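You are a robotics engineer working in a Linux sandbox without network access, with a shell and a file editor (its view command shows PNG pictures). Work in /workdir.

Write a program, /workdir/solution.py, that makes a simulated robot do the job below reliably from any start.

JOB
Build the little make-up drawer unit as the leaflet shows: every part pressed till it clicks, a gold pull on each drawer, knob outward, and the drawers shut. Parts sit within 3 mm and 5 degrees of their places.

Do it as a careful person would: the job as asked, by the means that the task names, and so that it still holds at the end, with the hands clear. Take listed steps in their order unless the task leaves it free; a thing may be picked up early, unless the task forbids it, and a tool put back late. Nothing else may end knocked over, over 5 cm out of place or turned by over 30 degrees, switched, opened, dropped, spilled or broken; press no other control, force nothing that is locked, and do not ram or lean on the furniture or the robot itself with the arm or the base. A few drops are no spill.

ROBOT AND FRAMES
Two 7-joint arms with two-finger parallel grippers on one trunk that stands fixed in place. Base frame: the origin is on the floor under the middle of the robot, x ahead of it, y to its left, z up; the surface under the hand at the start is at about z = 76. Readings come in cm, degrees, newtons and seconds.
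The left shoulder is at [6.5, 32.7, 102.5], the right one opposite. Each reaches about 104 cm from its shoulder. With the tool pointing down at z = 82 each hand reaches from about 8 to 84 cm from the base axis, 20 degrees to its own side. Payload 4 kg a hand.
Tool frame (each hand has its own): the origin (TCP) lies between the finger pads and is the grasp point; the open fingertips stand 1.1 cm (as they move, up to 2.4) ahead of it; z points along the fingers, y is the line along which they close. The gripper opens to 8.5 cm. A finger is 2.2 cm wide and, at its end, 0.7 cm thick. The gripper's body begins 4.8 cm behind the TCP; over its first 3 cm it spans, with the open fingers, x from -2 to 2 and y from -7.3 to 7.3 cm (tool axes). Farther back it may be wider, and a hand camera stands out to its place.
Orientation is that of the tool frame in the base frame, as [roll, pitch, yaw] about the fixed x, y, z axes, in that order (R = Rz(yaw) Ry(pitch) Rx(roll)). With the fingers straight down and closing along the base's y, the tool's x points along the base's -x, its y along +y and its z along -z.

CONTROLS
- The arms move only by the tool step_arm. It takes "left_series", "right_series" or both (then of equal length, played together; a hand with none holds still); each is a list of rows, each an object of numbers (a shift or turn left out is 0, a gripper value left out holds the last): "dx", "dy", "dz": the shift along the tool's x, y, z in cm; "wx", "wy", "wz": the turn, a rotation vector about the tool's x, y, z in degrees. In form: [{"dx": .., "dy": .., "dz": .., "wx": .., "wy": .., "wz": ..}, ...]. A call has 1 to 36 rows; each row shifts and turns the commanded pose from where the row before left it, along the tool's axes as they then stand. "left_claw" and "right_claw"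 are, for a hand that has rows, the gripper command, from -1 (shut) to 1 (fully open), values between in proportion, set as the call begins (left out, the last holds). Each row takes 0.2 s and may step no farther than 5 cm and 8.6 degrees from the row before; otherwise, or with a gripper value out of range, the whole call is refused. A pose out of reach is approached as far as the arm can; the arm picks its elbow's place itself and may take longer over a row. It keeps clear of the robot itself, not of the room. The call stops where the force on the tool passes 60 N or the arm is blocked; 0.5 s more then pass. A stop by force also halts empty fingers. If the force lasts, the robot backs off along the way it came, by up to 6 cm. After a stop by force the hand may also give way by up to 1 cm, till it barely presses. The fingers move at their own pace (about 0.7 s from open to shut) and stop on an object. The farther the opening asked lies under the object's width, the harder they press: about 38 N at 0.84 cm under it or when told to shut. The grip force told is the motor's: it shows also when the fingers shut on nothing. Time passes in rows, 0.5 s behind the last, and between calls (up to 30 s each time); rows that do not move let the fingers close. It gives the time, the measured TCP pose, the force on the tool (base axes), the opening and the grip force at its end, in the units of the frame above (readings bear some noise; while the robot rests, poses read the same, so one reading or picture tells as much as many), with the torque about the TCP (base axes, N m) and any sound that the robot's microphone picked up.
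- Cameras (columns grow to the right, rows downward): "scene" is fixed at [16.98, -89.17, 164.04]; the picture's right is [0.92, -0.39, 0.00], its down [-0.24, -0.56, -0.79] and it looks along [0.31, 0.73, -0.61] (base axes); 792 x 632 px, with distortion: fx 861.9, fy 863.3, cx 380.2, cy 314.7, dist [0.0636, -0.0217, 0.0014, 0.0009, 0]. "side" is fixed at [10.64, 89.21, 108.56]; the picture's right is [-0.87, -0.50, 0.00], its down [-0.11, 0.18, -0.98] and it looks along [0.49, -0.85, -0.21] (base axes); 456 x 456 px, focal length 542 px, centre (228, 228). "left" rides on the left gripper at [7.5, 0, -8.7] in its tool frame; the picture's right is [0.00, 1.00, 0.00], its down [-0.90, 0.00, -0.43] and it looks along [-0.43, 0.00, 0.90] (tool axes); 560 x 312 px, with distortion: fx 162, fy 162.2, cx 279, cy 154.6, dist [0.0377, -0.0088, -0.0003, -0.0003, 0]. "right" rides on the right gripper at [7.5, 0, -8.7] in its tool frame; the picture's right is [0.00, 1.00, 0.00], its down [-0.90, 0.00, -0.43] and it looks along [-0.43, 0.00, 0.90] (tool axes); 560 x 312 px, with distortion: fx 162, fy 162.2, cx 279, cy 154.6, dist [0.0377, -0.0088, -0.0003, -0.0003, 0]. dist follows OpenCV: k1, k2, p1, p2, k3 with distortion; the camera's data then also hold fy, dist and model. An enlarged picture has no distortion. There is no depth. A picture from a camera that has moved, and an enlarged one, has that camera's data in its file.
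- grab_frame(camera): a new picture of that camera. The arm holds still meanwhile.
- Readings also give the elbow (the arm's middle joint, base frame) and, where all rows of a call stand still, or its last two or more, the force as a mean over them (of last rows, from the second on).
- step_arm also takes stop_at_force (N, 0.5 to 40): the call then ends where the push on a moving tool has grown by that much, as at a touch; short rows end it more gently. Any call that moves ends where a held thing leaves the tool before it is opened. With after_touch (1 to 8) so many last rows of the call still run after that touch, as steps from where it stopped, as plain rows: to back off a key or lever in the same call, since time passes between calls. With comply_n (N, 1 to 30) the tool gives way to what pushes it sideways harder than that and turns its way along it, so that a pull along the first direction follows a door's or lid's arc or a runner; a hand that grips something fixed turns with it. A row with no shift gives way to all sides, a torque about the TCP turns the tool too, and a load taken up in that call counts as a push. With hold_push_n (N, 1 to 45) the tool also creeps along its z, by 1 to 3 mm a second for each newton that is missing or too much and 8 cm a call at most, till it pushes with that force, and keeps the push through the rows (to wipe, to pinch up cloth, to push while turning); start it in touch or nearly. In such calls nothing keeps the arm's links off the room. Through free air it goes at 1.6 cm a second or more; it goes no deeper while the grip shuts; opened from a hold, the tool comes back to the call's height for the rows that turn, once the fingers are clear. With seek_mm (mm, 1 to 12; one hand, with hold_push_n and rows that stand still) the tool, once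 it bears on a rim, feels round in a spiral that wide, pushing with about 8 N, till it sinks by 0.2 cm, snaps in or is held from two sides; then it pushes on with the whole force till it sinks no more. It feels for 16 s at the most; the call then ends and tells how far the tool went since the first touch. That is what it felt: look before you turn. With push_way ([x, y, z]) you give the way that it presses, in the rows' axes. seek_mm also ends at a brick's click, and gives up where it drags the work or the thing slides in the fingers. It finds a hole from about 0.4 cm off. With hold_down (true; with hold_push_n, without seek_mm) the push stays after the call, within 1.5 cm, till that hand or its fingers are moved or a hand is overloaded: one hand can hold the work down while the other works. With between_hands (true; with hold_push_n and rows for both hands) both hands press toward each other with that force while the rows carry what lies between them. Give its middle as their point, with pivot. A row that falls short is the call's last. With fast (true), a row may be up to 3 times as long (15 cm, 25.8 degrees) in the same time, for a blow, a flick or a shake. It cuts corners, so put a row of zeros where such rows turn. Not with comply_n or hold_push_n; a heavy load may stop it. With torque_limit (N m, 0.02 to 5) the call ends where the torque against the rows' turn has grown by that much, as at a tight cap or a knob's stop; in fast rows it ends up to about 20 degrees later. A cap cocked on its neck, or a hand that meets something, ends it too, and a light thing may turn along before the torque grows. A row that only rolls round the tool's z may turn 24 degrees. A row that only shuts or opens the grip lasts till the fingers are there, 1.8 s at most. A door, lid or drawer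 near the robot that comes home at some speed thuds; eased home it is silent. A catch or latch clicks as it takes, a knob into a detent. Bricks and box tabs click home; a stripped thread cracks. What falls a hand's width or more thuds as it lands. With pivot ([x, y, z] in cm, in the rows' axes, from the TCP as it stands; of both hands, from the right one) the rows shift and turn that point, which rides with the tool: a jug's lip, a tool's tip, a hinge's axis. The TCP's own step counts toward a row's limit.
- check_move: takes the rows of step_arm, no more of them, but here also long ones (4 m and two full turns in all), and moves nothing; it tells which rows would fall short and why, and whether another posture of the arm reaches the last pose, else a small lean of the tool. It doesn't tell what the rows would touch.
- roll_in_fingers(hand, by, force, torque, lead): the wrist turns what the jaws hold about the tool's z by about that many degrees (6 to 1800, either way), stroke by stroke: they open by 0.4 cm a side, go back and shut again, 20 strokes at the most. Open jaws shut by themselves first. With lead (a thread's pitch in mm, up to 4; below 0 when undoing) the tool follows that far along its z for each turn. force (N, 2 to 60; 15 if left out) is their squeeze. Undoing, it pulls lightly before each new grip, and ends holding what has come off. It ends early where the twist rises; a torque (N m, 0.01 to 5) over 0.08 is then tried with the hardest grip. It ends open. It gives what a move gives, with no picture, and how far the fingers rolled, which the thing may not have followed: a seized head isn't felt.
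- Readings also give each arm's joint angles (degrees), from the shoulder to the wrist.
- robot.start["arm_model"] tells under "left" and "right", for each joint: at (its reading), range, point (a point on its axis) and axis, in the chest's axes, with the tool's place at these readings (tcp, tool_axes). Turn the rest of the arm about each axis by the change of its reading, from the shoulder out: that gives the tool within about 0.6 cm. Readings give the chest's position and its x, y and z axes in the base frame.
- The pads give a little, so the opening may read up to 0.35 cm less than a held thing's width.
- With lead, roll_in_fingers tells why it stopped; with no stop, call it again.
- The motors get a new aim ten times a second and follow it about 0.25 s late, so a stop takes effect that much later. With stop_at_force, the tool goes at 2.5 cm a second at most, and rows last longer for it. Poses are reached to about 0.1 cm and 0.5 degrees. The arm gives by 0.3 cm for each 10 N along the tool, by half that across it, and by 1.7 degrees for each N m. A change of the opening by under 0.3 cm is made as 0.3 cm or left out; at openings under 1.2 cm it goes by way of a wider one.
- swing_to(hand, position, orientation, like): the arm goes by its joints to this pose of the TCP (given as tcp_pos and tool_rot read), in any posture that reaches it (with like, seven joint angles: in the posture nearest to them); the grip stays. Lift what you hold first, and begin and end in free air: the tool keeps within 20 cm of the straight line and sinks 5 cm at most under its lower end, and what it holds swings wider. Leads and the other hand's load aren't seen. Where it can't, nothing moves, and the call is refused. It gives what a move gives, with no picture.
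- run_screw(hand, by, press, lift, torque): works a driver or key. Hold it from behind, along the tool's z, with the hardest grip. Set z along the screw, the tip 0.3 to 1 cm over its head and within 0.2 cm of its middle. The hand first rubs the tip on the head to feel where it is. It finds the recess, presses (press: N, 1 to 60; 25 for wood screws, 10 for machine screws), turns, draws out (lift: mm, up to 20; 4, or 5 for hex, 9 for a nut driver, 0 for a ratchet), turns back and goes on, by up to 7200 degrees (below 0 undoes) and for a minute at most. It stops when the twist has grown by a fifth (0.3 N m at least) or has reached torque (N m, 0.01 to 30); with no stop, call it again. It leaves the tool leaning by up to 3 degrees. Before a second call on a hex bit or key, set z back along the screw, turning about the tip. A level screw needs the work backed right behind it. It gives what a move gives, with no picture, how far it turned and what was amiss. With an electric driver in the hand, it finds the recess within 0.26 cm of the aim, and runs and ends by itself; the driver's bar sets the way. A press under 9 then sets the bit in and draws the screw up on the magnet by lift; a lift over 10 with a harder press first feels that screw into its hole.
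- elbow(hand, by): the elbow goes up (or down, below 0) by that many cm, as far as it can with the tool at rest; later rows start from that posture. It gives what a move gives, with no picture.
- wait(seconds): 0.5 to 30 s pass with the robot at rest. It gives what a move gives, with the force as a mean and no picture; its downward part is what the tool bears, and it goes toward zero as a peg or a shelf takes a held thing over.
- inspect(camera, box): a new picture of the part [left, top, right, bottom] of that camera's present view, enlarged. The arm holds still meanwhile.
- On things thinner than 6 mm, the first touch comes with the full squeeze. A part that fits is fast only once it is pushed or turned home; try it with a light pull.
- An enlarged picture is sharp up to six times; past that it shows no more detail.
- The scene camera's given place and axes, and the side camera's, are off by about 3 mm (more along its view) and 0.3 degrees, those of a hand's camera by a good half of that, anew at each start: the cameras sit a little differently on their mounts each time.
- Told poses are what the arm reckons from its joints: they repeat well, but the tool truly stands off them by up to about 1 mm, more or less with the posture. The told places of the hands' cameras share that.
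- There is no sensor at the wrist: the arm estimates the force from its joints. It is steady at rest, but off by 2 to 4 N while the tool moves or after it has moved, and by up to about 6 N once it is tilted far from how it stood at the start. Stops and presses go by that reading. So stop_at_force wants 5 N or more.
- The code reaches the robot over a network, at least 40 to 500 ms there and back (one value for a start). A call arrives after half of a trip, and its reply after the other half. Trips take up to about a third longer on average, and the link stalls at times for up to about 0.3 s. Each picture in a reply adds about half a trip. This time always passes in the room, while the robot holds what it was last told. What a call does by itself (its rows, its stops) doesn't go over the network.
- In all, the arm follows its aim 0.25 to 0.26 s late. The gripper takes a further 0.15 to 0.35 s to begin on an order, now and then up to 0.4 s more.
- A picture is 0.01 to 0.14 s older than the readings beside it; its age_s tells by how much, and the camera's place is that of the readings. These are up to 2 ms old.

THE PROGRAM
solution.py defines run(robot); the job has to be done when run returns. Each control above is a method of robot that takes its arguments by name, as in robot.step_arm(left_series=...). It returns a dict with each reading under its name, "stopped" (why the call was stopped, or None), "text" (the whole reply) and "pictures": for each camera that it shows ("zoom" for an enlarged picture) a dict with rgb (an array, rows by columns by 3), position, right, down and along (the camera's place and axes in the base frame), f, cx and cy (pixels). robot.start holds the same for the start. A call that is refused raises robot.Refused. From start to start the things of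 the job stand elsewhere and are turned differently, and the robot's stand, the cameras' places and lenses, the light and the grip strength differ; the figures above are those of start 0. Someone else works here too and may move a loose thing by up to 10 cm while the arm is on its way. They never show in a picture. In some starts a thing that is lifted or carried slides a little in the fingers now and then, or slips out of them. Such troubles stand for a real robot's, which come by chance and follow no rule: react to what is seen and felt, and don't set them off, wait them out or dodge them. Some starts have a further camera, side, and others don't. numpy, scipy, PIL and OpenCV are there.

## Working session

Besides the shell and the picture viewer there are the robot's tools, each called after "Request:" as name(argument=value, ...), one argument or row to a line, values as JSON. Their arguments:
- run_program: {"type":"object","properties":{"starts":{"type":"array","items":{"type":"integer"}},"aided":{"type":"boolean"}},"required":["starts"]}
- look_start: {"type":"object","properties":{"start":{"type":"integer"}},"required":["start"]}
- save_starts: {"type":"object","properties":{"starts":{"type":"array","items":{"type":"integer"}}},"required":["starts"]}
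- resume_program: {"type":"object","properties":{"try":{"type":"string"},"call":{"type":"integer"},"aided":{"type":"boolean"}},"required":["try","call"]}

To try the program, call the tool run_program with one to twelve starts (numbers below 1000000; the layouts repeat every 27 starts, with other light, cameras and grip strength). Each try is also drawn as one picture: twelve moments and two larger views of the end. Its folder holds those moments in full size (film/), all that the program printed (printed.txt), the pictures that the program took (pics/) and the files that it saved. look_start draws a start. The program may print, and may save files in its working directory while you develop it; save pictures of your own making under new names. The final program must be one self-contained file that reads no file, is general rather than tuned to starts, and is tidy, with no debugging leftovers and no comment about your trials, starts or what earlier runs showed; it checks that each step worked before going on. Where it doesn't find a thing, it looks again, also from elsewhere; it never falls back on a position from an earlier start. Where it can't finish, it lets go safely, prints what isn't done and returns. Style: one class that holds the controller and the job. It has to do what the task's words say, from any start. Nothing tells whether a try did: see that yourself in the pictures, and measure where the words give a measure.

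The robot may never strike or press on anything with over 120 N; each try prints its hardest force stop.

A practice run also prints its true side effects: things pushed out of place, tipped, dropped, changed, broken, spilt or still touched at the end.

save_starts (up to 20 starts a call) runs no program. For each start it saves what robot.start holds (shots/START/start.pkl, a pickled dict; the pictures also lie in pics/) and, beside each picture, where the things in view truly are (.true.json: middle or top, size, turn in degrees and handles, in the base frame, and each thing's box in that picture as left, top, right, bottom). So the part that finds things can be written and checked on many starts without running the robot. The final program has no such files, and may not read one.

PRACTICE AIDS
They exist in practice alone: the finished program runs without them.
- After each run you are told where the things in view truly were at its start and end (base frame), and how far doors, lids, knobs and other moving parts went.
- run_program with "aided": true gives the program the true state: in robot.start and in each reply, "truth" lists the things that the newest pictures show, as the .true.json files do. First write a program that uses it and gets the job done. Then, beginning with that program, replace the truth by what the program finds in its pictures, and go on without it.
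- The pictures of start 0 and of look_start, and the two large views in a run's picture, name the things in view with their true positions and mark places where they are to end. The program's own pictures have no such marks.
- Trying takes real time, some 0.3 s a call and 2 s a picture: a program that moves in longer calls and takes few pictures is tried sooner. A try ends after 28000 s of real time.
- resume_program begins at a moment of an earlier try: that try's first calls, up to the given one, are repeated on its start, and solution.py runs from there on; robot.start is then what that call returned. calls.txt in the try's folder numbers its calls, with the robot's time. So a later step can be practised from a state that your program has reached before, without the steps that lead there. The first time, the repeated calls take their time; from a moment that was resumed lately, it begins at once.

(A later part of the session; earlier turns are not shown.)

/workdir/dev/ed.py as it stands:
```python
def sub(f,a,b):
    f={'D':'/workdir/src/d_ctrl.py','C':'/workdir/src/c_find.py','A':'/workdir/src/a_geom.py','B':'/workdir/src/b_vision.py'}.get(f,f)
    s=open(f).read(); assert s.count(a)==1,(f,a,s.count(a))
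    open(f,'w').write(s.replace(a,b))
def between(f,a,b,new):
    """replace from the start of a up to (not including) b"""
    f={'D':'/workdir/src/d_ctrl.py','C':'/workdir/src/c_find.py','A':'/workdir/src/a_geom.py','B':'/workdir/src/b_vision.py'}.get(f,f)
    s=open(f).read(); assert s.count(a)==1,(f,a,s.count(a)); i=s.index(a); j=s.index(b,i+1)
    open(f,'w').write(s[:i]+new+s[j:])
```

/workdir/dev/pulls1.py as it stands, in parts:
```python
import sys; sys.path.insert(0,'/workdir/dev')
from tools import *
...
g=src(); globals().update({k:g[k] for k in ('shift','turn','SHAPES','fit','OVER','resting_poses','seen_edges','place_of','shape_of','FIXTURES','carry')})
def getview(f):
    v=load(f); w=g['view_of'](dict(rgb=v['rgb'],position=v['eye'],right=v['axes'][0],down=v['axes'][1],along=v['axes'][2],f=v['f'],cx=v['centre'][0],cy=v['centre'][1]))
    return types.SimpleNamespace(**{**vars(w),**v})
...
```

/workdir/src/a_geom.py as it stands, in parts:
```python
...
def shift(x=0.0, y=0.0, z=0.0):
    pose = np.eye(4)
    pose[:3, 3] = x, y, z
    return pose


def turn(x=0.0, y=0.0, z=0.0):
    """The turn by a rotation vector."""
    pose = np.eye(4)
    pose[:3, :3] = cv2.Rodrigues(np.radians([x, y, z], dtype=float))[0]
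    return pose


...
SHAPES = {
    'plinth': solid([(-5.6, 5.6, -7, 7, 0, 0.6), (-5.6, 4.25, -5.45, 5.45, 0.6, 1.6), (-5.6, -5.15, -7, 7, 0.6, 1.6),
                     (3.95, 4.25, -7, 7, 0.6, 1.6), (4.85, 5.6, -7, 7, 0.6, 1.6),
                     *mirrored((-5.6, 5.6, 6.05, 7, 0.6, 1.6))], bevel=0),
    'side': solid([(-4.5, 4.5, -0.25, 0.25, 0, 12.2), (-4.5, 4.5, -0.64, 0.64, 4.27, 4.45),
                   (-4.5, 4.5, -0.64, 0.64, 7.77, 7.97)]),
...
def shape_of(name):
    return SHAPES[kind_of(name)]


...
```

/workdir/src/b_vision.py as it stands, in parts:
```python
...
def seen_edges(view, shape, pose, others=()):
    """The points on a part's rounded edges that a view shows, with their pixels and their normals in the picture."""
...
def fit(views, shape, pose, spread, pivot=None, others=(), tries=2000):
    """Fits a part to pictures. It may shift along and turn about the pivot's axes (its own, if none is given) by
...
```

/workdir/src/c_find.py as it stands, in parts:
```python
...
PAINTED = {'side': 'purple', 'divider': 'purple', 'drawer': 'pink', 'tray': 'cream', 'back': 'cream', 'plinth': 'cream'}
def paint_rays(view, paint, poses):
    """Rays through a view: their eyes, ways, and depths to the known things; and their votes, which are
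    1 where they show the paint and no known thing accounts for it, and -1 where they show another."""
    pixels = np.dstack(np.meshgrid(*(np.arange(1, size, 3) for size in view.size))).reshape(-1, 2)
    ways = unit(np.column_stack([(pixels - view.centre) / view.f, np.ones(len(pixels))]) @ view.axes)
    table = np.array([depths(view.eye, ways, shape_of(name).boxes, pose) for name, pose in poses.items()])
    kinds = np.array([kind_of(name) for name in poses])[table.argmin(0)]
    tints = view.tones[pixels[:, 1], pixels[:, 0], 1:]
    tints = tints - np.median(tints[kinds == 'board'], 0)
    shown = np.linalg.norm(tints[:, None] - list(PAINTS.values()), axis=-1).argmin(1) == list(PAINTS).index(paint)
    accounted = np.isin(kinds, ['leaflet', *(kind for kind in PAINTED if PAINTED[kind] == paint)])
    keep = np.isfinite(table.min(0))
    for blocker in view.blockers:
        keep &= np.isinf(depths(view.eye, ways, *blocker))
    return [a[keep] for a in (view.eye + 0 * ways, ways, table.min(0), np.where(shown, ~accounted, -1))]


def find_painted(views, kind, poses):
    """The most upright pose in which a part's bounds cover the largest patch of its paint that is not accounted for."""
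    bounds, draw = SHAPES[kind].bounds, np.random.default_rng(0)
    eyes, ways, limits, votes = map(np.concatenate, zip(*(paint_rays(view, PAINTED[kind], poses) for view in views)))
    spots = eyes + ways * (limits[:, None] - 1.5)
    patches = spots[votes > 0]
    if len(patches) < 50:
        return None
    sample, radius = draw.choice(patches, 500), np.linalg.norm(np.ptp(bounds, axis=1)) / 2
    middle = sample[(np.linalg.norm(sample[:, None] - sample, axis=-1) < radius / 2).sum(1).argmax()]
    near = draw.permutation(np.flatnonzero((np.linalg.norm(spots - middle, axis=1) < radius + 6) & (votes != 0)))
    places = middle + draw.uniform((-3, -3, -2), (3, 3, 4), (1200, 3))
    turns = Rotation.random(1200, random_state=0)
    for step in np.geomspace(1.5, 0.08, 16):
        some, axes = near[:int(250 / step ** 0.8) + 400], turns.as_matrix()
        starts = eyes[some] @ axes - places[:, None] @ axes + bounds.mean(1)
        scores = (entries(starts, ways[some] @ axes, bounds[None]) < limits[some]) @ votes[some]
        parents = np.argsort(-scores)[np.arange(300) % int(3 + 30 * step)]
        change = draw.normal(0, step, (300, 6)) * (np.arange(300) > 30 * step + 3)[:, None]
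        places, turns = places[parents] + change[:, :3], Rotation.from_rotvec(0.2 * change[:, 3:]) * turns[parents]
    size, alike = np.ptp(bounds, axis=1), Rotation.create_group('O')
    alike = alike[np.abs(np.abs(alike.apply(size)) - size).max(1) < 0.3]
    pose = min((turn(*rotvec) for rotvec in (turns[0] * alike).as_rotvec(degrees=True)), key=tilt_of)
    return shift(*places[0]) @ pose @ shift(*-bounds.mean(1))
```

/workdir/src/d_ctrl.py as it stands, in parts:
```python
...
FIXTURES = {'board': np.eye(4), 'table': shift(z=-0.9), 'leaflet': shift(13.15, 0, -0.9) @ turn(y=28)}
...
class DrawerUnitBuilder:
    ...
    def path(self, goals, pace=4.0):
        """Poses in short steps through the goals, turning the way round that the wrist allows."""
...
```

View /workdir/view/a.png

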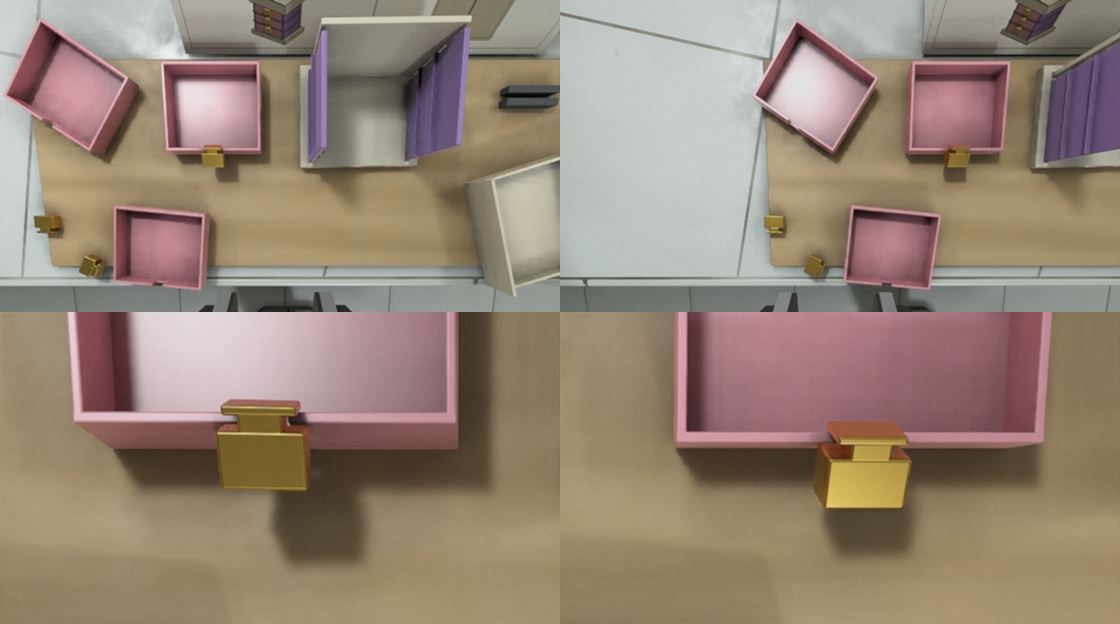

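```bash
cd /workdir && cat > /tmp/p.py <<'EOF'
import sys; sys.path.insert(0,'/workdir/dev')
from ed import *
sub('C',"""    accounted = np.isin(kinds, ['leaflet', *(kind for kind in PAINTED if PAINTED[kind] == paint)])
""","""    accounted = np.isin(kinds, [kind for kind in PAINTED if PAINTED[kind] == paint] + ['leaflet'] * (paint != 'cream'))
""")
sub('C',"""def find_painted(views, kind, poses):
    \"\"\"The most upright pose in which a part's bounds cover the largest patch of its paint that is not accounted for.\"\"\"
""","""def find_painted(views, kind, poses, last_seen):
    \"\"\"The most upright pose in which a part's bounds cover the largest stray patch of its paint near a place.\"\"\"
""")
sub('C',"""    patches = spots[votes > 0]
""","""    patches = spots[(votes > 0) & (np.linalg.norm((spots - last_seen)[:, :2], axis=1) < 24)]
""")
EOF
python3 /tmp/p.py; cat > dev/paint_test.py <<'EOF'
exec(open('dev/pulls1.py').read().split("cases=[]")[0])
np.set_printoptions(precision=1,suppress=True,linewidth=200)
kinds=sys.argv[1].split(',')
for f in sorted(glob.glob('runs/02[0-5]_*/log.txt')):
    d=os.path.dirname(f); T=open(f).read()
    for m in re.finditer(r'DROP (back|tray|side|divider|drawer)( \d)?( \d)? \[(.*?)\]',T):
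        k=m[1]
        if k not in kinds: continue
        at=np.array(m[4].split(),float)[:3]; idx=[int(x) for x in re.findall(r'view (\d+)',T[m.end():])[:4]]
        V=[getview(f'{d}/v{i:03d}.pkl') for i in idx]; P=V[-1].poses
        tr=[t for v in V for t in v.truth if k in t['name']]
        if not tr: print(d,k,'no truth'); continue
        t=min(tr,key=lambda t:np.linalg.norm((t['centre']-at)[:2]))
        p=g['find_painted'](V,k,P,at)
        print(d[5:],k,t['centre'],t['yaw'],t['tilt'],'|',None if p is None else (g['middle_of'](k,p)-t['centre'],round(g['tilt_of'](p))))
EOF
python3 dev/paint_test.py back,tray
```

```text
023_start29 tray [62.3, -6.2, 80.8] -30.0 9 | (array([ 0.4,  0.3, -0.8]), 5)
023_start32 tray [55.4, -17.6, 79.5] 54.0 0 | (array([-0.4, -0.1, -0.9]), 11)
023_start34 tray [57.5, -15.0, 80.4] -176.0 7 | (array([ 0. , -0.4, -1.3]), 9)
023_start37 tray [55.6, -1.6, 80.4] -92.0 7 | (array([ 0. ,  0.5, -0.2]), 19)
023_start38 tray [52.9, -19.3, 79.5] -94.0 0 | (array([-0.5,  0.2, -0.7]), 24)
023_start41 tray [50.9, -20.0, 81.0] -43.0 17 | (array([ 0.5,  0.6, -0.9]), 21)
025_start56 back [82.2, -9.7, 81.3] -90.0 30 | (array([-0.1, -6.6,  0.4]), 67)
025_start59 back [77.5, -9.8, 82.9] -99.0 12 | (array([ 2.7, -0.2, -3.3]), 52)
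025_start66 back [72.6, 2.2, 82.9] -91.0 9 | (array([ 0.6, -1. ,  3.1]), 43)
025_start74 back [72.3, -20.8, 80.1] -89.0 68 | (array([0.7, 0.2, 0.3]), 87)
025_start75 back [78.1, -7.8, 81.9] -90.0 14 | (array([ 3.3,  8.5, -2.1]), 55)
025_start76 back [78.0, -13.6, 81.9] -90.0 14 | (array([ 2.8,  5.8, -2.4]), 53)
```

```bash
cd /workdir && cat > /tmp/q.py <<'EOF'
exec(open('dev/pulls1.py').read().split("cases=[]")[0])
import itertools,time
np.set_printoptions(precision=1,suppress=True,linewidth=200)
for f in sorted(glob.glob('runs/025_*/log.txt')):
    d=os.path.dirname(f); T=open(f).read()
    for m in re.finditer(r'DROP (back)( \d)?( \d)? \[(.*?)\]',T):
        k=m[1]; at=np.array(m[4].split(),float); idx=[int(x) for x in re.findall(r'view (\d+)',T[m.end():])[:4]]
        V=[getview(f'{d}/v{i:03d}.pkl') for i in idx]; P=V[-1].poses
        t=[t for v in V for t in v.truth if k in t['name']][0]
        others=[(shape_of(n).boxes,p) for n,p in P.items() if n not in FIXTURES]; S=SHAPES[k]; t0=time.time()
        def trial(start,tries):
            pose,share=fit(V,S,start,(.5,1,.4,1,4,3),shift(*g['middle_of'](k,start)),others,tries)
            return (share-.45)*sum(len(seen_edges(v,S,pose,others)[0]) for v in V),share,pose
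        starts=[shift(at[0]+x,at[1]+y,76.6)@turn(z=yaw)@turn(y=tilt) for x,y,yaw,tilt in itertools.product((-4,-2,0,2),(-1,3),(-8,0,8),range(-40,31,14))]
        rough=sorted((trial(s,500) for s in starts),key=lambda r:r[0])
        F=sorted((trial(r[2],1500) for r in rough[-6:]),key=lambda r:-r[0])
        print(d[5:],t['centre'],t['yaw'],t['tilt'],[(g['middle_of'](k,p)-t['centre'],round(g['tilt_of'](p)),round(float(s),2)) for _,s,p in F[:3]],round(time.time()-t0))
EOF
OMP_NUM_THREADS=1 python3 /tmp/q.py
```

```text
025_start56 [82.2, -9.7, 81.3] -90.0 30 [(array([-0.4,  0.1,  0.3]), 23, 0.72), (array([-0. ,  0.1,  0.3]), 29, 0.72), (array([-0. ,  0.1,  0.3]), 29, 0.72)] 4
025_start59 [77.5, -9.8, 82.9] -99.0 12 [(array([ 0.2, -0.1, -0.3]), 11, 0.77), (array([ 0.2, -0.1, -0.4]), 11, 0.76), (array([ 0.2, -0.1, -0.3]), 11, 0.76)] 4
025_start66 [72.6, 2.2, 82.9] -91.0 9 [(array([ 0.1, -0.1,  0.2]), 10, 0.64), (array([ 0.1, -0.1,  0.2]), 10, 0.63), (array([ 0.1, -0.1,  0.1]), 10, 0.63)] 4
025_start74 [72.3, -20.8, 80.1] -89.0 68 [(array([-0.1,  0.2, -0.1]), 69, 0.82), (array([-0.1,  0.2, -0.1]), 69, 0.77), (array([-0.1,  0.2, -0.1]), 69, 0.74)] 5
025_start75 [78.1, -7.8, 81.9] -90.0 14 [(array([ 0.1,  0.2, -0. ]), 15, 0.79), (array([ 0.1,  0.2, -0. ]), 15, 0.79), (array([ 0.1,  0.2, -0. ]), 15, 0.79)] 4
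025_start76 [78.0, -13.6, 81.9] -90.0 14 [(array([-0. ,  0. , -0.1]), 14, 0.91), (array([-0. ,  0. , -0.1]), 14, 0.91), (array([-0. ,  0. , -0.1]), 14, 0.91)] 4
```

```bash
cd /workdir && ls && wc -l src/* && cat src/a_geom.py src/b_vision.py
```

```text
__pycache__
dev
pics
runs
shots
solution.py
src
start0
view
  349 src/a_geom.py
  145 src/b_vision.py
  163 src/c_find.py
 1022 src/d_ctrl.py
 1679 total
"""Builds the make-up drawer unit: panels, pulls, drawers, top tray and divider.

Lengths are in cm, angles in degrees, poses are 4 x 4 matrices in the base frame. The frame of a part has
x toward its back, y to its left and z up.
"""
import itertools
from collections import namedtuple
from contextlib import suppress
from functools import partial
from types import SimpleNamespace as Record

import cv2
import numpy as np
from scipy import ndimage
from scipy.spatial.transform import Rotation


# ---------------------------------------------------------------- poses

def shift(x=0.0, y=0.0, z=0.0):
    pose = np.eye(4)
    pose[:3, 3] = x, y, z
    return pose


def turn(x=0.0, y=0.0, z=0.0):
    """The turn by a rotation vector."""
    pose = np.eye(4)
    pose[:3, :3] = cv2.Rodrigues(np.radians([x, y, z], dtype=float))[0]
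    return pose


def inverse(pose):
    return np.linalg.inv(pose)


def place_of(pose):
    return pose[:3, 3]


def rotvec_of(pose):
    return Rotation.from_matrix(pose[:3, :3]).as_rotvec(degrees=True)


def yaw_of(pose):
    return np.degrees(np.arctan2(pose[1, 0] - pose[0, 1], pose[0, 0] + pose[1, 1]))


def tilt_of(pose):
    return np.degrees(np.arccos(np.clip(pose[2, 2], -1, 1)))


def level(pose):
    return shift(*place_of(pose)) @ turn(z=yaw_of(pose))


def carry(pose, points):
    return np.asarray(points, float) @ pose[:3, :3].T + pose[:3, 3]


def gap_between(a, b):
    """The distance and the angle between two poses."""
    return np.linalg.norm(place_of(a) - place_of(b)), np.linalg.norm(rotvec_of(inverse(a) @ b))


def unit(v):
    return v / np.maximum(np.linalg.norm(v, axis=-1, keepdims=True), 1e-9)


def first_of(items):
    return items[0]


def wrap(angle):
    return (angle + 180) % 360 - 180


DOWN = turn(y=180)
HALF_TURN = turn(z=180)
OVER = turn(x=180)


# ---------------------------------------------------------------- the kit

def mirrored(box):
    """A box (x0, x1, y0, y1, z0, z1) and its mirror image in y."""
    x0, x1, y0, y1, z0, z1 = box
    return [box, (x0, x1, -y1, -y0, z0, z1)]


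def corners_of(boxes):
    return np.array([c for box in boxes for c in itertools.product(*np.reshape(box, (3, 2)))])


def clearance(boxes, pose, other_boxes, other_pose):
    """How far two sets of boxes are apart at least; negative where they overlap."""
    first, second = pose[:3, :3].T, other_pose[:3, :3].T
    crossed = np.cross(first[:, None], second).reshape(9, 3)
    axes = np.vstack([first, second, unit(crossed[np.linalg.norm(crossed, axis=1) > 0.02])])
    (middles, radii), (other_middles, other_radii) = (
        (carry(p, b.mean(-1)) @ axes.T, (b[..., 1] - b[..., 0]) @ np.abs(axes @ p[:3, :3]).T / 2)
        for b, p in ((boxes, pose), (other_boxes, other_pose)))
    return (np.abs(middles[:, None] - other_middles) - radii[:, None] - other_radii).max(-1).min()


def room(movers, things):
    """The least clearance between two lists of boxes with their poses."""
    return min((clearance(*mover, *thing) for mover in movers for thing in things), default=np.inf)


def solid(boxes, density=5, bevel=0.02):
    """A union of boxes, with points along its edges and the normals of the two faces that meet there."""
    boxes = np.reshape(boxes, (-1, 3, 2)).astype(float)
    cuts = [np.unique(boxes[:, axis].round(4)) for axis in range(3)]
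    middles = np.stack(np.meshgrid(*((c[1:] + c[:-1]) / 2 for c in cuts), indexing='ij'), -1)[..., None, :]
    filled = np.pad(((middles > boxes[..., 0]) & (middles < boxes[..., 1])).all(-1).any(-1), 1)
    rows = []
    for along in range(3):
        a, b = (along + 1) % 3, (along + 2) % 3
        cells = filled.transpose(a, b, along)
        for i, j in itertools.product(range(len(cuts[a])), range(len(cuts[b]))):
            start = 0
            for kind, run in itertools.groupby(map(tuple, cells[i:i + 2, j:j + 2, 1:-1].reshape(4, -1).T)):
                end = start + len(list(run))
                low, high, start = cuts[along][start], cuts[along][end], end
                if sum(kind) not in (1, 3):
                    continue
                convex = sum(kind) == 1
                signs = (1 if convex else -1) * (1 - 2 * np.array(divmod(kind.index(convex), 2)))
                for t in np.linspace(low, high, int(density * np.sqrt(high - low)) + 3)[1:-1]:
                    axes = np.eye(3)[[a, b, along]]
                    rows.append((np.array([cuts[a][i], cuts[b][j], t]) @ axes, axes[2],
                                 signs[0] * axes[0], signs[1] * axes[1], convex))
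    points, tangents, first, second, convex = map(np.array, zip(*rows))
    bounds = np.stack([boxes[..., 0].min(0), boxes[..., 1].max(0)], 1)
    return Record(boxes=boxes, bounds=bounds, corners=corners_of([bounds]), points=points, tangents=tangents,
                  normals=(first, second), convex=convex, bevel=bevel * convex)


def joined(shapes, poses):
    """One shape made of several that are turned by right angles at most."""
    boxes = np.vstack([np.sort(carry(p, s.boxes.transpose(0, 2, 1)).transpose(0, 2, 1)) for s, p in zip(shapes, poses)])
    tangents, first, second = (np.vstack([v @ p[:3, :3].T for v, p in zip(vectors, poses)])
                               for vectors in zip(*((s.tangents, *s.normals) for s in shapes)))
    return Record(boxes=boxes, points=np.vstack([carry(p, s.points) for s, p in zip(shapes, poses)]), tangents=tangents,
                  normals=(first, second), convex=np.concatenate([s.convex for s in shapes]),
                  bevel=np.concatenate([s.bevel for s in shapes]))


SHAPES = {
    'plinth': solid([(-5.6, 5.6, -7, 7, 0, 0.6), (-5.6, 4.25, -5.45, 5.45, 0.6, 1.6), (-5.6, -5.15, -7, 7, 0.6, 1.6),
                     (3.95, 4.25, -7, 7, 0.6, 1.6), (4.85, 5.6, -7, 7, 0.6, 1.6),
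                     *mirrored((-5.6, 5.6, 6.05, 7, 0.6, 1.6))], bevel=0),
    'side': solid([(-4.5, 4.5, -0.25, 0.25, 0, 12.2), (-4.5, 4.5, -0.64, 0.64, 4.27, 4.45),
                   (-4.5, 4.5, -0.64, 0.64, 7.77, 7.97)]),
    'back': solid([(-0.25, 0.25, -6, 6, 0, 12.2)]),
    'drawer': solid([(-4.7, 4.7, -5.4, 5.4, 0, 0.3), (4.4, 4.7, -5.4, 5.4, 0, 3), (-4.7, -4.4, -5.4, 5.4, 0, 1.4),
                     *mirrored((-4.7, -4.4, 0.65, 5.4, 0, 3)), *mirrored((-4.7, 4.7, 5.1, 5.4, 0, 3))]),
    'pull': solid([(-1.075, 0.425, -1.2, 1.2, -0.8, 0.8), (0.425, 0.825, -0.6, 0.6, -0.8, 0.8),
                   (0.825, 1.075, -1.0, 1.0, -0.8, 0.8)], density=7, bevel=0.05),
    'tray': solid([(-5.6, 5.6, -7, 7, 0, 1.3), (-5.6, -5.2, -7, 7, 0, 3.2), (5.2, 5.6, -7, 7, 0, 5.2),
                   *mirrored((-5.6, 5.6, 6.6, 7, 0, 3.2)), *mirrored((-5.2, -4.6, 0.2, 0.5, 0, 3.2)),
                   *mirrored((4.6, 5.2, 0.2, 0.5, 0, 3.2))]),
    'divider': solid([(-5.15, 5.15, -0.15, 0.15, 0, 3.4)]),
    'rack': solid([(-3.2, 3.2, -1.1, 1.1, 0, 1.6)]),
    'board': solid([(-12.5, 12.5, -40, 40, -0.9, 0)]),
    'table': solid([(-60, 60, -90, 90, -5, 0)], density=0),
    'leaflet': solid([(0, 5, -22, 22, 0, 31)], density=0),
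}


def kind_of(name):
    return name.split()[0]


def shape_of(name):
    return SHAPES[kind_of(name)]


def middle_of(name, pose=np.eye(4)):
    return carry(pose, shape_of(name).bounds.mean(1))


# ---------------------------------------------------------------- the hand and the arm

CAMERA_MOUNT = np.array([7.5, 0.0, -8.7])
CAMERA_AXES = np.array([[0, 1, 0], [-0.9029, 0, -0.4299], [-0.4299, 0, 0.9029]])
SHOULDERS = {'left': np.array([6.0, 33.0, 102.5]), 'right': np.array([6.0, -33.0, 102.5])}
SIDES = {'left': 1, 'right': -1}
OTHER_HAND = {'left': 'right', 'right': 'left'}
UPPER_ARM, FOREARM, WRIST_TO_TCP, MAX_STRETCH = 42.1, 31.4, 30.95, 72.8
FULL_OPENING = 8.5


def fingertip(opening):
    """How far the fingertips stand ahead of the TCP."""
    return 2.4 - 5.715 + np.sqrt(5.715 ** 2 - (opening / 2 - 0.6) ** 2)


def pad_boxes(opening):
    half, tip = opening / 2, fingertip(opening)
    return mirrored((-1.1, 1.1, half, half + 0.7, tip - 3.75, tip))


def finger_boxes(opening):
    half, tip = opening / 2, fingertip(opening)
    return pad_boxes(opening) + mirrored((-0.8, 0.8, half + 0.7, half + 1.35, tip - 4.2, tip - 0.65))


def body_boxes(opening):
    half, tip = opening / 2, fingertip(opening)
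    return [*mirrored((-1.8, 1.8, half, half + 3.3, tip - 6.2, tip - 3.9)),
            (-2, 2, -6.3 - opening / 8, 6.3 + opening / 8, -9, -4.8), (-3.8, 3.8, -4, 4, -30, -10),
            (-5.4, -2.7, -2.2, 2.2, -12, -8.2), (6.3, 10, -1.4, 1.4, -12.3, -8.2), (3, 7.5, -4.7, 4.7, -17.5, -14.5)]


def hand_boxes(opening):
    return np.reshape(finger_boxes(opening) + body_boxes(opening), (-1, 3, 2))


def hand_room(tool, width, play, things):
    """The room round the hand as it comes in to a grasp with that much play on either side."""
    coming = [(hand_boxes(width + 2 * play), tool @ shift(z=-back)) for back in (0, 2, 4)]
    return room([*coming, (hand_boxes(width + 0.6), tool)], things)


def pad_outline():
    """The straight edges of the wide open pads, whose ends are rounded."""
    tip = fingertip(FULL_OPENING) - 0.25
    pads = solid(mirrored((-1.1, 1.1, 4.25, 4.93, tip - 3.5, tip)), density=15, bevel=0)
    (x, _, z), (_, across, lengthwise) = pads.points.T, np.abs(pads.tangents.T) > 0.5
    keep = lengthwise & (z < tip - 0.5) & (z > tip - 2.5) | across & (z > tip - 1) & (x > 0)
    return Record(boxes=pads.boxes, points=pads.points[keep], tangents=pads.tangents[keep],
                  normals=[n[keep] for n in pads.normals], convex=pads.convex[keep], bevel=pads.bevel[keep])


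def posture(hand, tool):
    """With the elbow up and a little outward: how far the arm is stretched, and the bend and twist of its wrist."""
    axis = tool[:3, 2]
    arm = place_of(tool) - WRIST_TO_TCP * axis - SHOULDERS[hand]
    stretch = np.linalg.norm(arm)
    length, ahead = min(stretch, UPPER_ARM + FOREARM), unit(arm)
    outward = SIDES[hand] * unit(np.array([-ahead[1], ahead[0], 0]))
    up = unit(np.array([0, 0, 1]) - ahead[2] * ahead)
    part = (length ** 2 + FOREARM ** 2 - UPPER_ARM ** 2) / (2 * length)
    forearm = unit(part * ahead - np.sqrt(max(FOREARM ** 2 - part ** 2, 0)) * (0.94 * up + 0.34 * outward))
    x, y, z = forearm @ tool[:3, :3]
    return stretch, np.degrees(np.arccos(np.clip(z, -1, 1))), np.degrees(np.arctan2(y, x))


def lean_and_heading(tool):
    """A tool's orientation as the lean of its axis from straight down (a rotation vector) and a turn about it."""
    axis = tool[:3, 2]
    lean = unit(np.array([axis[1], -axis[0], 0])) * np.degrees(np.arccos(np.clip(-axis[2], -1, 1)))
    return lean, yaw_of(turn(*-lean) @ tool @ DOWN)


def effort(hand, tool):
    """How awkward a pose is for an arm; infinite where it cannot take it."""
    if tool[2, 2] > -0.45:
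        return np.inf
    stretch, bend, twist = posture(hand, tool)
    if not (32 < stretch < MAX_STRETCH and 15 < bend < 112 and abs(twist) < 150):
        return np.inf
    strains = [(stretch - 65) / 4, (abs(twist) - 110) / 25, (bend - 95) / 12, (35 - bend) / 12]
    return np.sum(np.maximum(strains, 0) ** 2) + 2 * (1 + tool[2, 2])


def within_reach(hand, tool):
    """The pose, drawn in toward the shoulder as far as need be."""
    arm = place_of(tool) - WRIST_TO_TCP * tool[:3, 2] - SHOULDERS[hand]
    excess = np.linalg.norm(arm[:2]) - np.sqrt(max(MAX_STRETCH ** 2 - arm[2] ** 2, 0))
    return shift(*-max(excess, 0) * unit(arm[:2])) @ tool


# ---------------------------------------------------------------- grasps

# The tool's pose in the part's frame, the width between the pads, how little the grasp is liked, and how much
# farther the fingertips go to be sure of touching down.
Grasp = namedtuple('Grasp', 'pose width cost sink', defaults=[0.0])


def tips_at(frame, width, cost, depth=0.0, sink=0.0):
    """The grasp that comes down the frame's z and closes along its y, with the fingertips at depth under its origin."""
    return Grasp(frame @ DOWN @ shift(z=depth - fingertip(width)), width, cost, sink)


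def pinches(frame, width, leans, room, cost=0.0):
    """Grasps on a wall whose upper edge runs along the frame's x, with room for the fingertips below that edge."""
    grasps = []
    for lean, flip in itertools.product(leans, (0, 180)):
        sag = np.cos(np.radians(lean)) + 1.1 * abs(np.sin(np.radians(lean)))
        pads = frame @ shift(z=-min(1.0, room - sag)) @ turn(y=lean) @ turn(z=flip)
        grasps.append(tips_at(pads, width, cost + (lean / 40) ** 2, depth=1.0))
    return grasps


def wall_grasps(walls, offsets, width, room, leans=(0, -15, 15, -30, 30, -45, 45)):
    """Grasps along walls given as (x, y, z, yaw) of the middle of their upper edges."""
    return [grasp for *place, yaw in walls for offset in offsets for grasp in
            pinches(shift(*place) @ turn(z=yaw) @ shift(offset), width, leans, room, (offset / 4) ** 2)]


def pull_grasps():
    """Grasps on a pull from all sides, across any of its three pairs of faces."""
    pairs = [(shift(-0.85), 2.4, 0.5), (shift(-0.3), 2.4, 0.6), (turn(z=90), 2.15, 0.0), (turn(x=90), 1.6, 0.5)]
    return [tips_at(frame @ turn(y=angle) @ turn(z=flip), width, cost + 2 * (0.55 - depth), depth)
            for frame, width, cost in pairs for angle in range(0, 360, 15) for flip in (0, 180)
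            for depth in (0.55, 0.25, -0.05)]


def edge_grasps(length, height, thickness, yaw=0):
    """Grasps on all four edges of a panel."""
    edges = [(0, length, height), (90, height, length), (180, length, height), (270, height, length)]
    frames = [turn(z=yaw) @ shift(z=height / 2) @ turn(y=angle) @ shift(end * (along / 2 - 1.5), 0, across / 2)
              for angle, along, across in edges for end in (0, -1, 1)]
    return [grasp for frame in frames for grasp in pinches(frame, thickness, range(-60, 61, 20), 3)]


def face_grasps(height, width, stand_off, offsets):
    """Grasps from either face of a panel, across a band along it whose middle lies at that height."""
    return [tips_at(shift(offset, 0, height) @ turn(x=face) @ turn(z=flip), width, 2 + rank / 4, -stand_off, sink=0.5)
            for rank, offset in enumerate(offsets) for face in (90, -90) for flip in (0, 180)]


PULL_GRASPS = pull_grasps()
GRASPS = {
    'side': wall_grasps([(0, 0, 12.2, 0)], (0, -1.5, 1.5), 0.5, 3),
    'back': wall_grasps([(0, 0, 12.2, 90)], (0, -1, 1, -2, 2), 0.5, 2.2, range(-60, 61, 10)),
    'divider': wall_grasps([(0, 0, 3.4, 0)], (0, -2, 2), 0.3, 1.6),
    'drawer': wall_grasps([(0, 5.25, 3, 0), (0, -5.25, 3, 0), (4.55, 0, 3, 90), (-4.55, 0, 3, 90)],
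                          (0, -2.6, 2.6), 0.3, 2.2),
    'tray': wall_grasps([(0, 6.8, 3.2, 0), (0, -6.8, 3.2, 0)], (0, -2.5, 2.5), 0.4, 1.65)
    + wall_grasps([(5.4, 0, 5.2, 90)], (0, -3, 3), 0.4, 1.8),
    'pull': [grasp for grasp in PULL_GRASPS if tilt_of(grasp.pose) > 149],
}

# Grasps that only serve to lift a fallen panel, which the other hand then takes over.
LIFTS = {'side': edge_grasps(9, 12.2, 0.5) + face_grasps(6.12, 3.7, 0.55, (0, -1.5, 1.5, -3, 3)),
         'back': edge_grasps(12, 12.2, 0.5, 90),
         'divider': edge_grasps(10.3, 3.4, 0.3) + face_grasps(1.7, 3.4, -0.3, (-3, 3, -4, 4, -1.5, 1.5, 0))}
DIVIDER_DRAGS = face_grasps(1.7, 3.4, 0.3, (0, -1.5, 1.5, -3, 3, -4, 4))

KNOB_GRASPS = [tips_at(shift(-6.3, 0, 2.45) @ turn(y=-lean) @ HALF_TURN, 2.4, ((lean - 45) / 20) ** 2, depth=0.6)
               for lean in (35, 45, 55)]
DRAWER_POKES = [tips_at(shift(-8.3, 0, 2.2) @ turn(y=-lean) @ HALF_TURN @ shift(1.1), 0, ((lean - 45) / 20) ** 2)
                for lean in (35, 45, 55)]
TRAY_POKES = [tips_at(shift(0, 0, 2.3) @ turn(z=heading) @ turn(y=-lean) @ HALF_TURN, 0, (lean / 30) ** 2)
              for heading in (-40, 0, 40) for lean in (0, 10, 20, 30)]

# ---------------------------------------------------------------- pictures

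def view_of(picture, offset=0.0):
    """An enlarged picture, with its camera's place corrected by offset."""
    rgb = picture['rgb']
    red, green, blue = np.log(rgb.astype(np.float32) + 18).transpose(2, 0, 1)
    tones = np.dstack([(red + green + blue) / 3, 1.2 * (red - green), 0.9 * ((red + green) / 2 - blue)])
    return Record(rgb=rgb, tones=cv2.GaussianBlur(tones, (0, 0), 0.6), eye=np.array(picture['position']) + offset,
                  axes=np.array([picture['right'], picture['down'], picture['along']]), f=picture['f'],
                  centre=np.array([picture['cx'], picture['cy']]), size=np.array(rgb.shape[1::-1]), blockers=[])


def moved(view, change):
    return Record(**{**vars(view), 'eye': carry(change, view.eye), 'axes': view.axes @ change[:3, :3].T})


def project(view, points):
    local = (points - view.eye) @ view.axes.T
    return view.f * local[..., :2] / np.maximum(local[..., 2:], 0.1) + view.centre


def entries(starts, ways, boxes):
    """How far along its way each ray enters the first of the boxes; infinite if it misses them all."""
    ways = np.where(np.abs(ways) < 1e-9, 1e-9, ways)[..., None, :]
    low, high = ((boxes[..., end] - starts[..., None, :]) / ways for end in (0, 1))
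    enter, leave = np.minimum(low, high).max(-1), np.maximum(low, high).min(-1)
    return np.where((enter < leave) & (leave > 0), enter, np.inf).min(-1)


def depths(starts, ways, boxes, pose):
    return entries(carry(inverse(pose), starts), ways @ pose[:3, :3], boxes)


def seen_edges(view, shape, pose, others=()):
    """The points on a part's rounded edges that a view shows, with their pixels and their normals in the picture."""
    points = carry(pose, shape.points)
    first, second, tangents = (v @ pose[:3, :3].T for v in (*shape.normals, shape.tangents))
    to_eye = unit(view.eye - points)
    pixels = project(view, points)
    facing = np.sum(first * to_eye, 1), np.sum(second * to_eye, 1)
    keep = np.where(shape.convex, np.maximum(*facing), np.minimum(*facing)) > 0
    keep &= ((pixels > 3) & (pixels < view.size - 4)).all(1) & (np.abs(np.sum(tangents * to_eye, 1)) < 0.99)
    for boxes, where in [(shape.boxes, pose), *view.blockers, *others]:
        if keep.any():
            starts = (points + 0.01 * (first + second))[keep]
            keep[keep] = depths(starts, view.eye - starts, boxes, where) >= 1
    across = unit(np.cross(tangents, to_eye))
    across *= np.sign(np.sum(across * (first + second), 1))[:, None]
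    bulge = np.where((np.minimum(*facing) < 0)[:, None], across, unit(first + second))
    points = (points + shape.bevel[:, None] * (bulge - first - second))[keep]
    pixels = project(view, points)
    along = unit(project(view, points + 0.01 * tangents[keep]) - pixels)
    return points, pixels, along[:, ::-1] * (1, -1)


def edge_profiles(view, pixels, normals, reach):
    """Along each normal: how strong an edge lies at each whole pixel (0 to 1), and its exact offset."""
    offsets = np.arange(-reach - 3, reach + 4)
    sideways = np.linspace(-3, 3, 5)
    grid = (pixels[:, None, None] + normals[:, None, None] * offsets[:, None]
            + (normals[:, ::-1] * (1, -1))[:, None, None] * sideways[:, None, None]).astype(np.float32)
    grid = grid.reshape(-1, len(offsets), 2)
    strips = cv2.remap(view.tones, grid, None, cv2.INTER_LINEAR, borderMode=cv2.BORDER_REPLICATE)
    strips = strips.reshape(len(pixels), len(sideways), len(offsets), 3)
    slope = np.linalg.norm(ndimage.gaussian_filter1d(strips.mean(1), 0.7, axis=1, order=1), axis=-1)
    askew = np.linalg.norm(strips[:, 3:].mean(1) - strips[:, :2].mean(1), axis=-1) / 4.5
    before, here, after = slope[:, 2:-4], slope[:, 3:-3], slope[:, 4:-2]
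    contrast = np.maximum(here - 1.5 * askew[:, 3:-3] - 0.003, 0) * ((here >= before) & (here > after))
    bend = np.minimum(before - 2 * here + after, -1e-9)
    return contrast / (contrast + 0.02), offsets[3:-3] + np.clip(0.5 * (before - after) / bend, -0.5, 0.5)


def measure_edges(views, shape, pose, pivot, spread, others):
    """Edge profiles about the outline of a part, and how its motion in the pivot's frame shifts that outline."""
    found = []
    for view in views:
        points, pixels, normals = seen_edges(view, shape, pose, others)
        if len(points):
            axes = pivot[:3, :3].T[:, None]
            moves = np.concatenate([axes + 0 * points, np.radians(np.cross(axes, points - place_of(pivot)))])
            slopes = np.sum((project(view, points + 0.01 * moves) - pixels) * normals, -1).T / 0.01
            found.append((view, pixels, normals, slopes, view.f / np.linalg.norm(points - view.eye, axis=1)))
    if sum(len(f[1]) for f in found) < 12:
        return None
    slopes, scale = (np.concatenate([f[k] for f in found]) for k in (3, 4))
    sway = np.linalg.norm(slopes * spread, axis=1)
    reach = int(np.clip(2.5 * np.percentile(sway, 90) + 5, 6, 120))
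    strength, offsets = map(np.vstack, zip(*(edge_profiles(*f[:3], reach) for f in found)))
    return Record(slopes=slopes, strength=strength, offsets=offsets, reach=reach, scale=scale, sway=np.median(sway))


def search_motion(edges, spread, tries):
    """Motions within spread that bring the outline onto edges in the picture, best first, and their scores."""
    draw = np.random.default_rng(0)
    some = draw.permutation(len(edges.slopes))[:220]
    slopes, rows = edges.slopes[some].T, np.arange(len(some))
    motions = draw.uniform(-2, 2, (tries, 6)) * spread
    motions[0] = 0
    for width, kept in ((0.25, 60), (0.12, 20), (0.06, 8)):
        blur = max(1.0, width * edges.sway)
        taps = np.arange(-int(2.5 * blur), int(2.5 * blur) + 1)
        table = np.exp(ndimage.grey_dilation(np.log(edges.strength[some] + 1e-3),
                                             structure=-0.5 * (taps[None] / blur) ** 2))
        columns = np.clip(np.rint(motions @ slopes).astype(int) + edges.reach, 0, 2 * edges.reach)
        scores = table[rows, columns].mean(1) - 0.002 * np.sum((motions / np.maximum(spread, 1e-9)) ** 2, 1)
        order = np.argsort(-scores)[:kept]
        best = motions[order]
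        motions = np.vstack([best, np.repeat(best, tries // (2 * kept), 0)])
        motions[kept:] += draw.normal(0, width, (len(motions) - kept, 6)) * spread
    return best, scores[order]


def polish_motion(edges, motion, gone, spread, widths):
    """Least squares on the nearest edges; gone is the motion made before. Also gives the share of outline found."""
    rows = np.arange(len(edges.slopes))
    prior = np.diag(1 / np.maximum(spread, 1e-4) ** 2)
    for width in widths:
        misses = edges.offsets - (edges.slopes @ motion)[:, None]
        likely = edges.strength * np.exp(-0.5 * (misses / width) ** 2)
        pick = likely.argmax(1)
        weights = likely[rows, pick] / (0.06 * edges.scale + 1) ** 2
        normal = (edges.slopes.T * weights) @ edges.slopes + prior
        motion = motion + np.linalg.solve(normal, (edges.slopes.T * weights) @ misses[rows, pick]
                                          - prior @ (gone + motion))
    near = np.abs(misses) < np.maximum(1.0, 0.04 * edges.scale)[:, None]
    return motion, np.minimum((edges.strength * near).max(1) / 0.4, 1).mean()


def fit(views, shape, pose, spread, pivot=None, others=(), tries=2000):
    """Fits a part to pictures. It may shift along and turn about the pivot's axes (its own, if none is given) by
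    about twice the six numbers in spread. Gives the pose and the share of its outline that the pictures bear out."""
    spread = np.array(spread, float)
    hinge = np.eye(4) if pivot is None else inverse(pose) @ pivot
    gone, share = np.zeros(6), 0.0
    for stage, (span, widths) in enumerate(((1.0, (3, 2, 1.5)), (0.25, (2, 1.5, 1)), (0.0, (1.5, 1, 1, 0.8, 0.8)))):
        edges = measure_edges(views, shape, pose, pose @ hinge, span * spread, others)
        if edges is None:
            return pose, 0.0
        starts = search_motion(edges, span * spread, tries >> stage)[0][:3] if span and tries else [np.zeros(6)]
        motion, share = max((polish_motion(edges, m, gone, spread, widths) for m in starts), key=lambda m: m[1])
        pose = pose @ hinge @ shift(*motion[:3]) @ turn(*motion[3:]) @ inverse(hinge)
        gone += motion
    return pose, share
```

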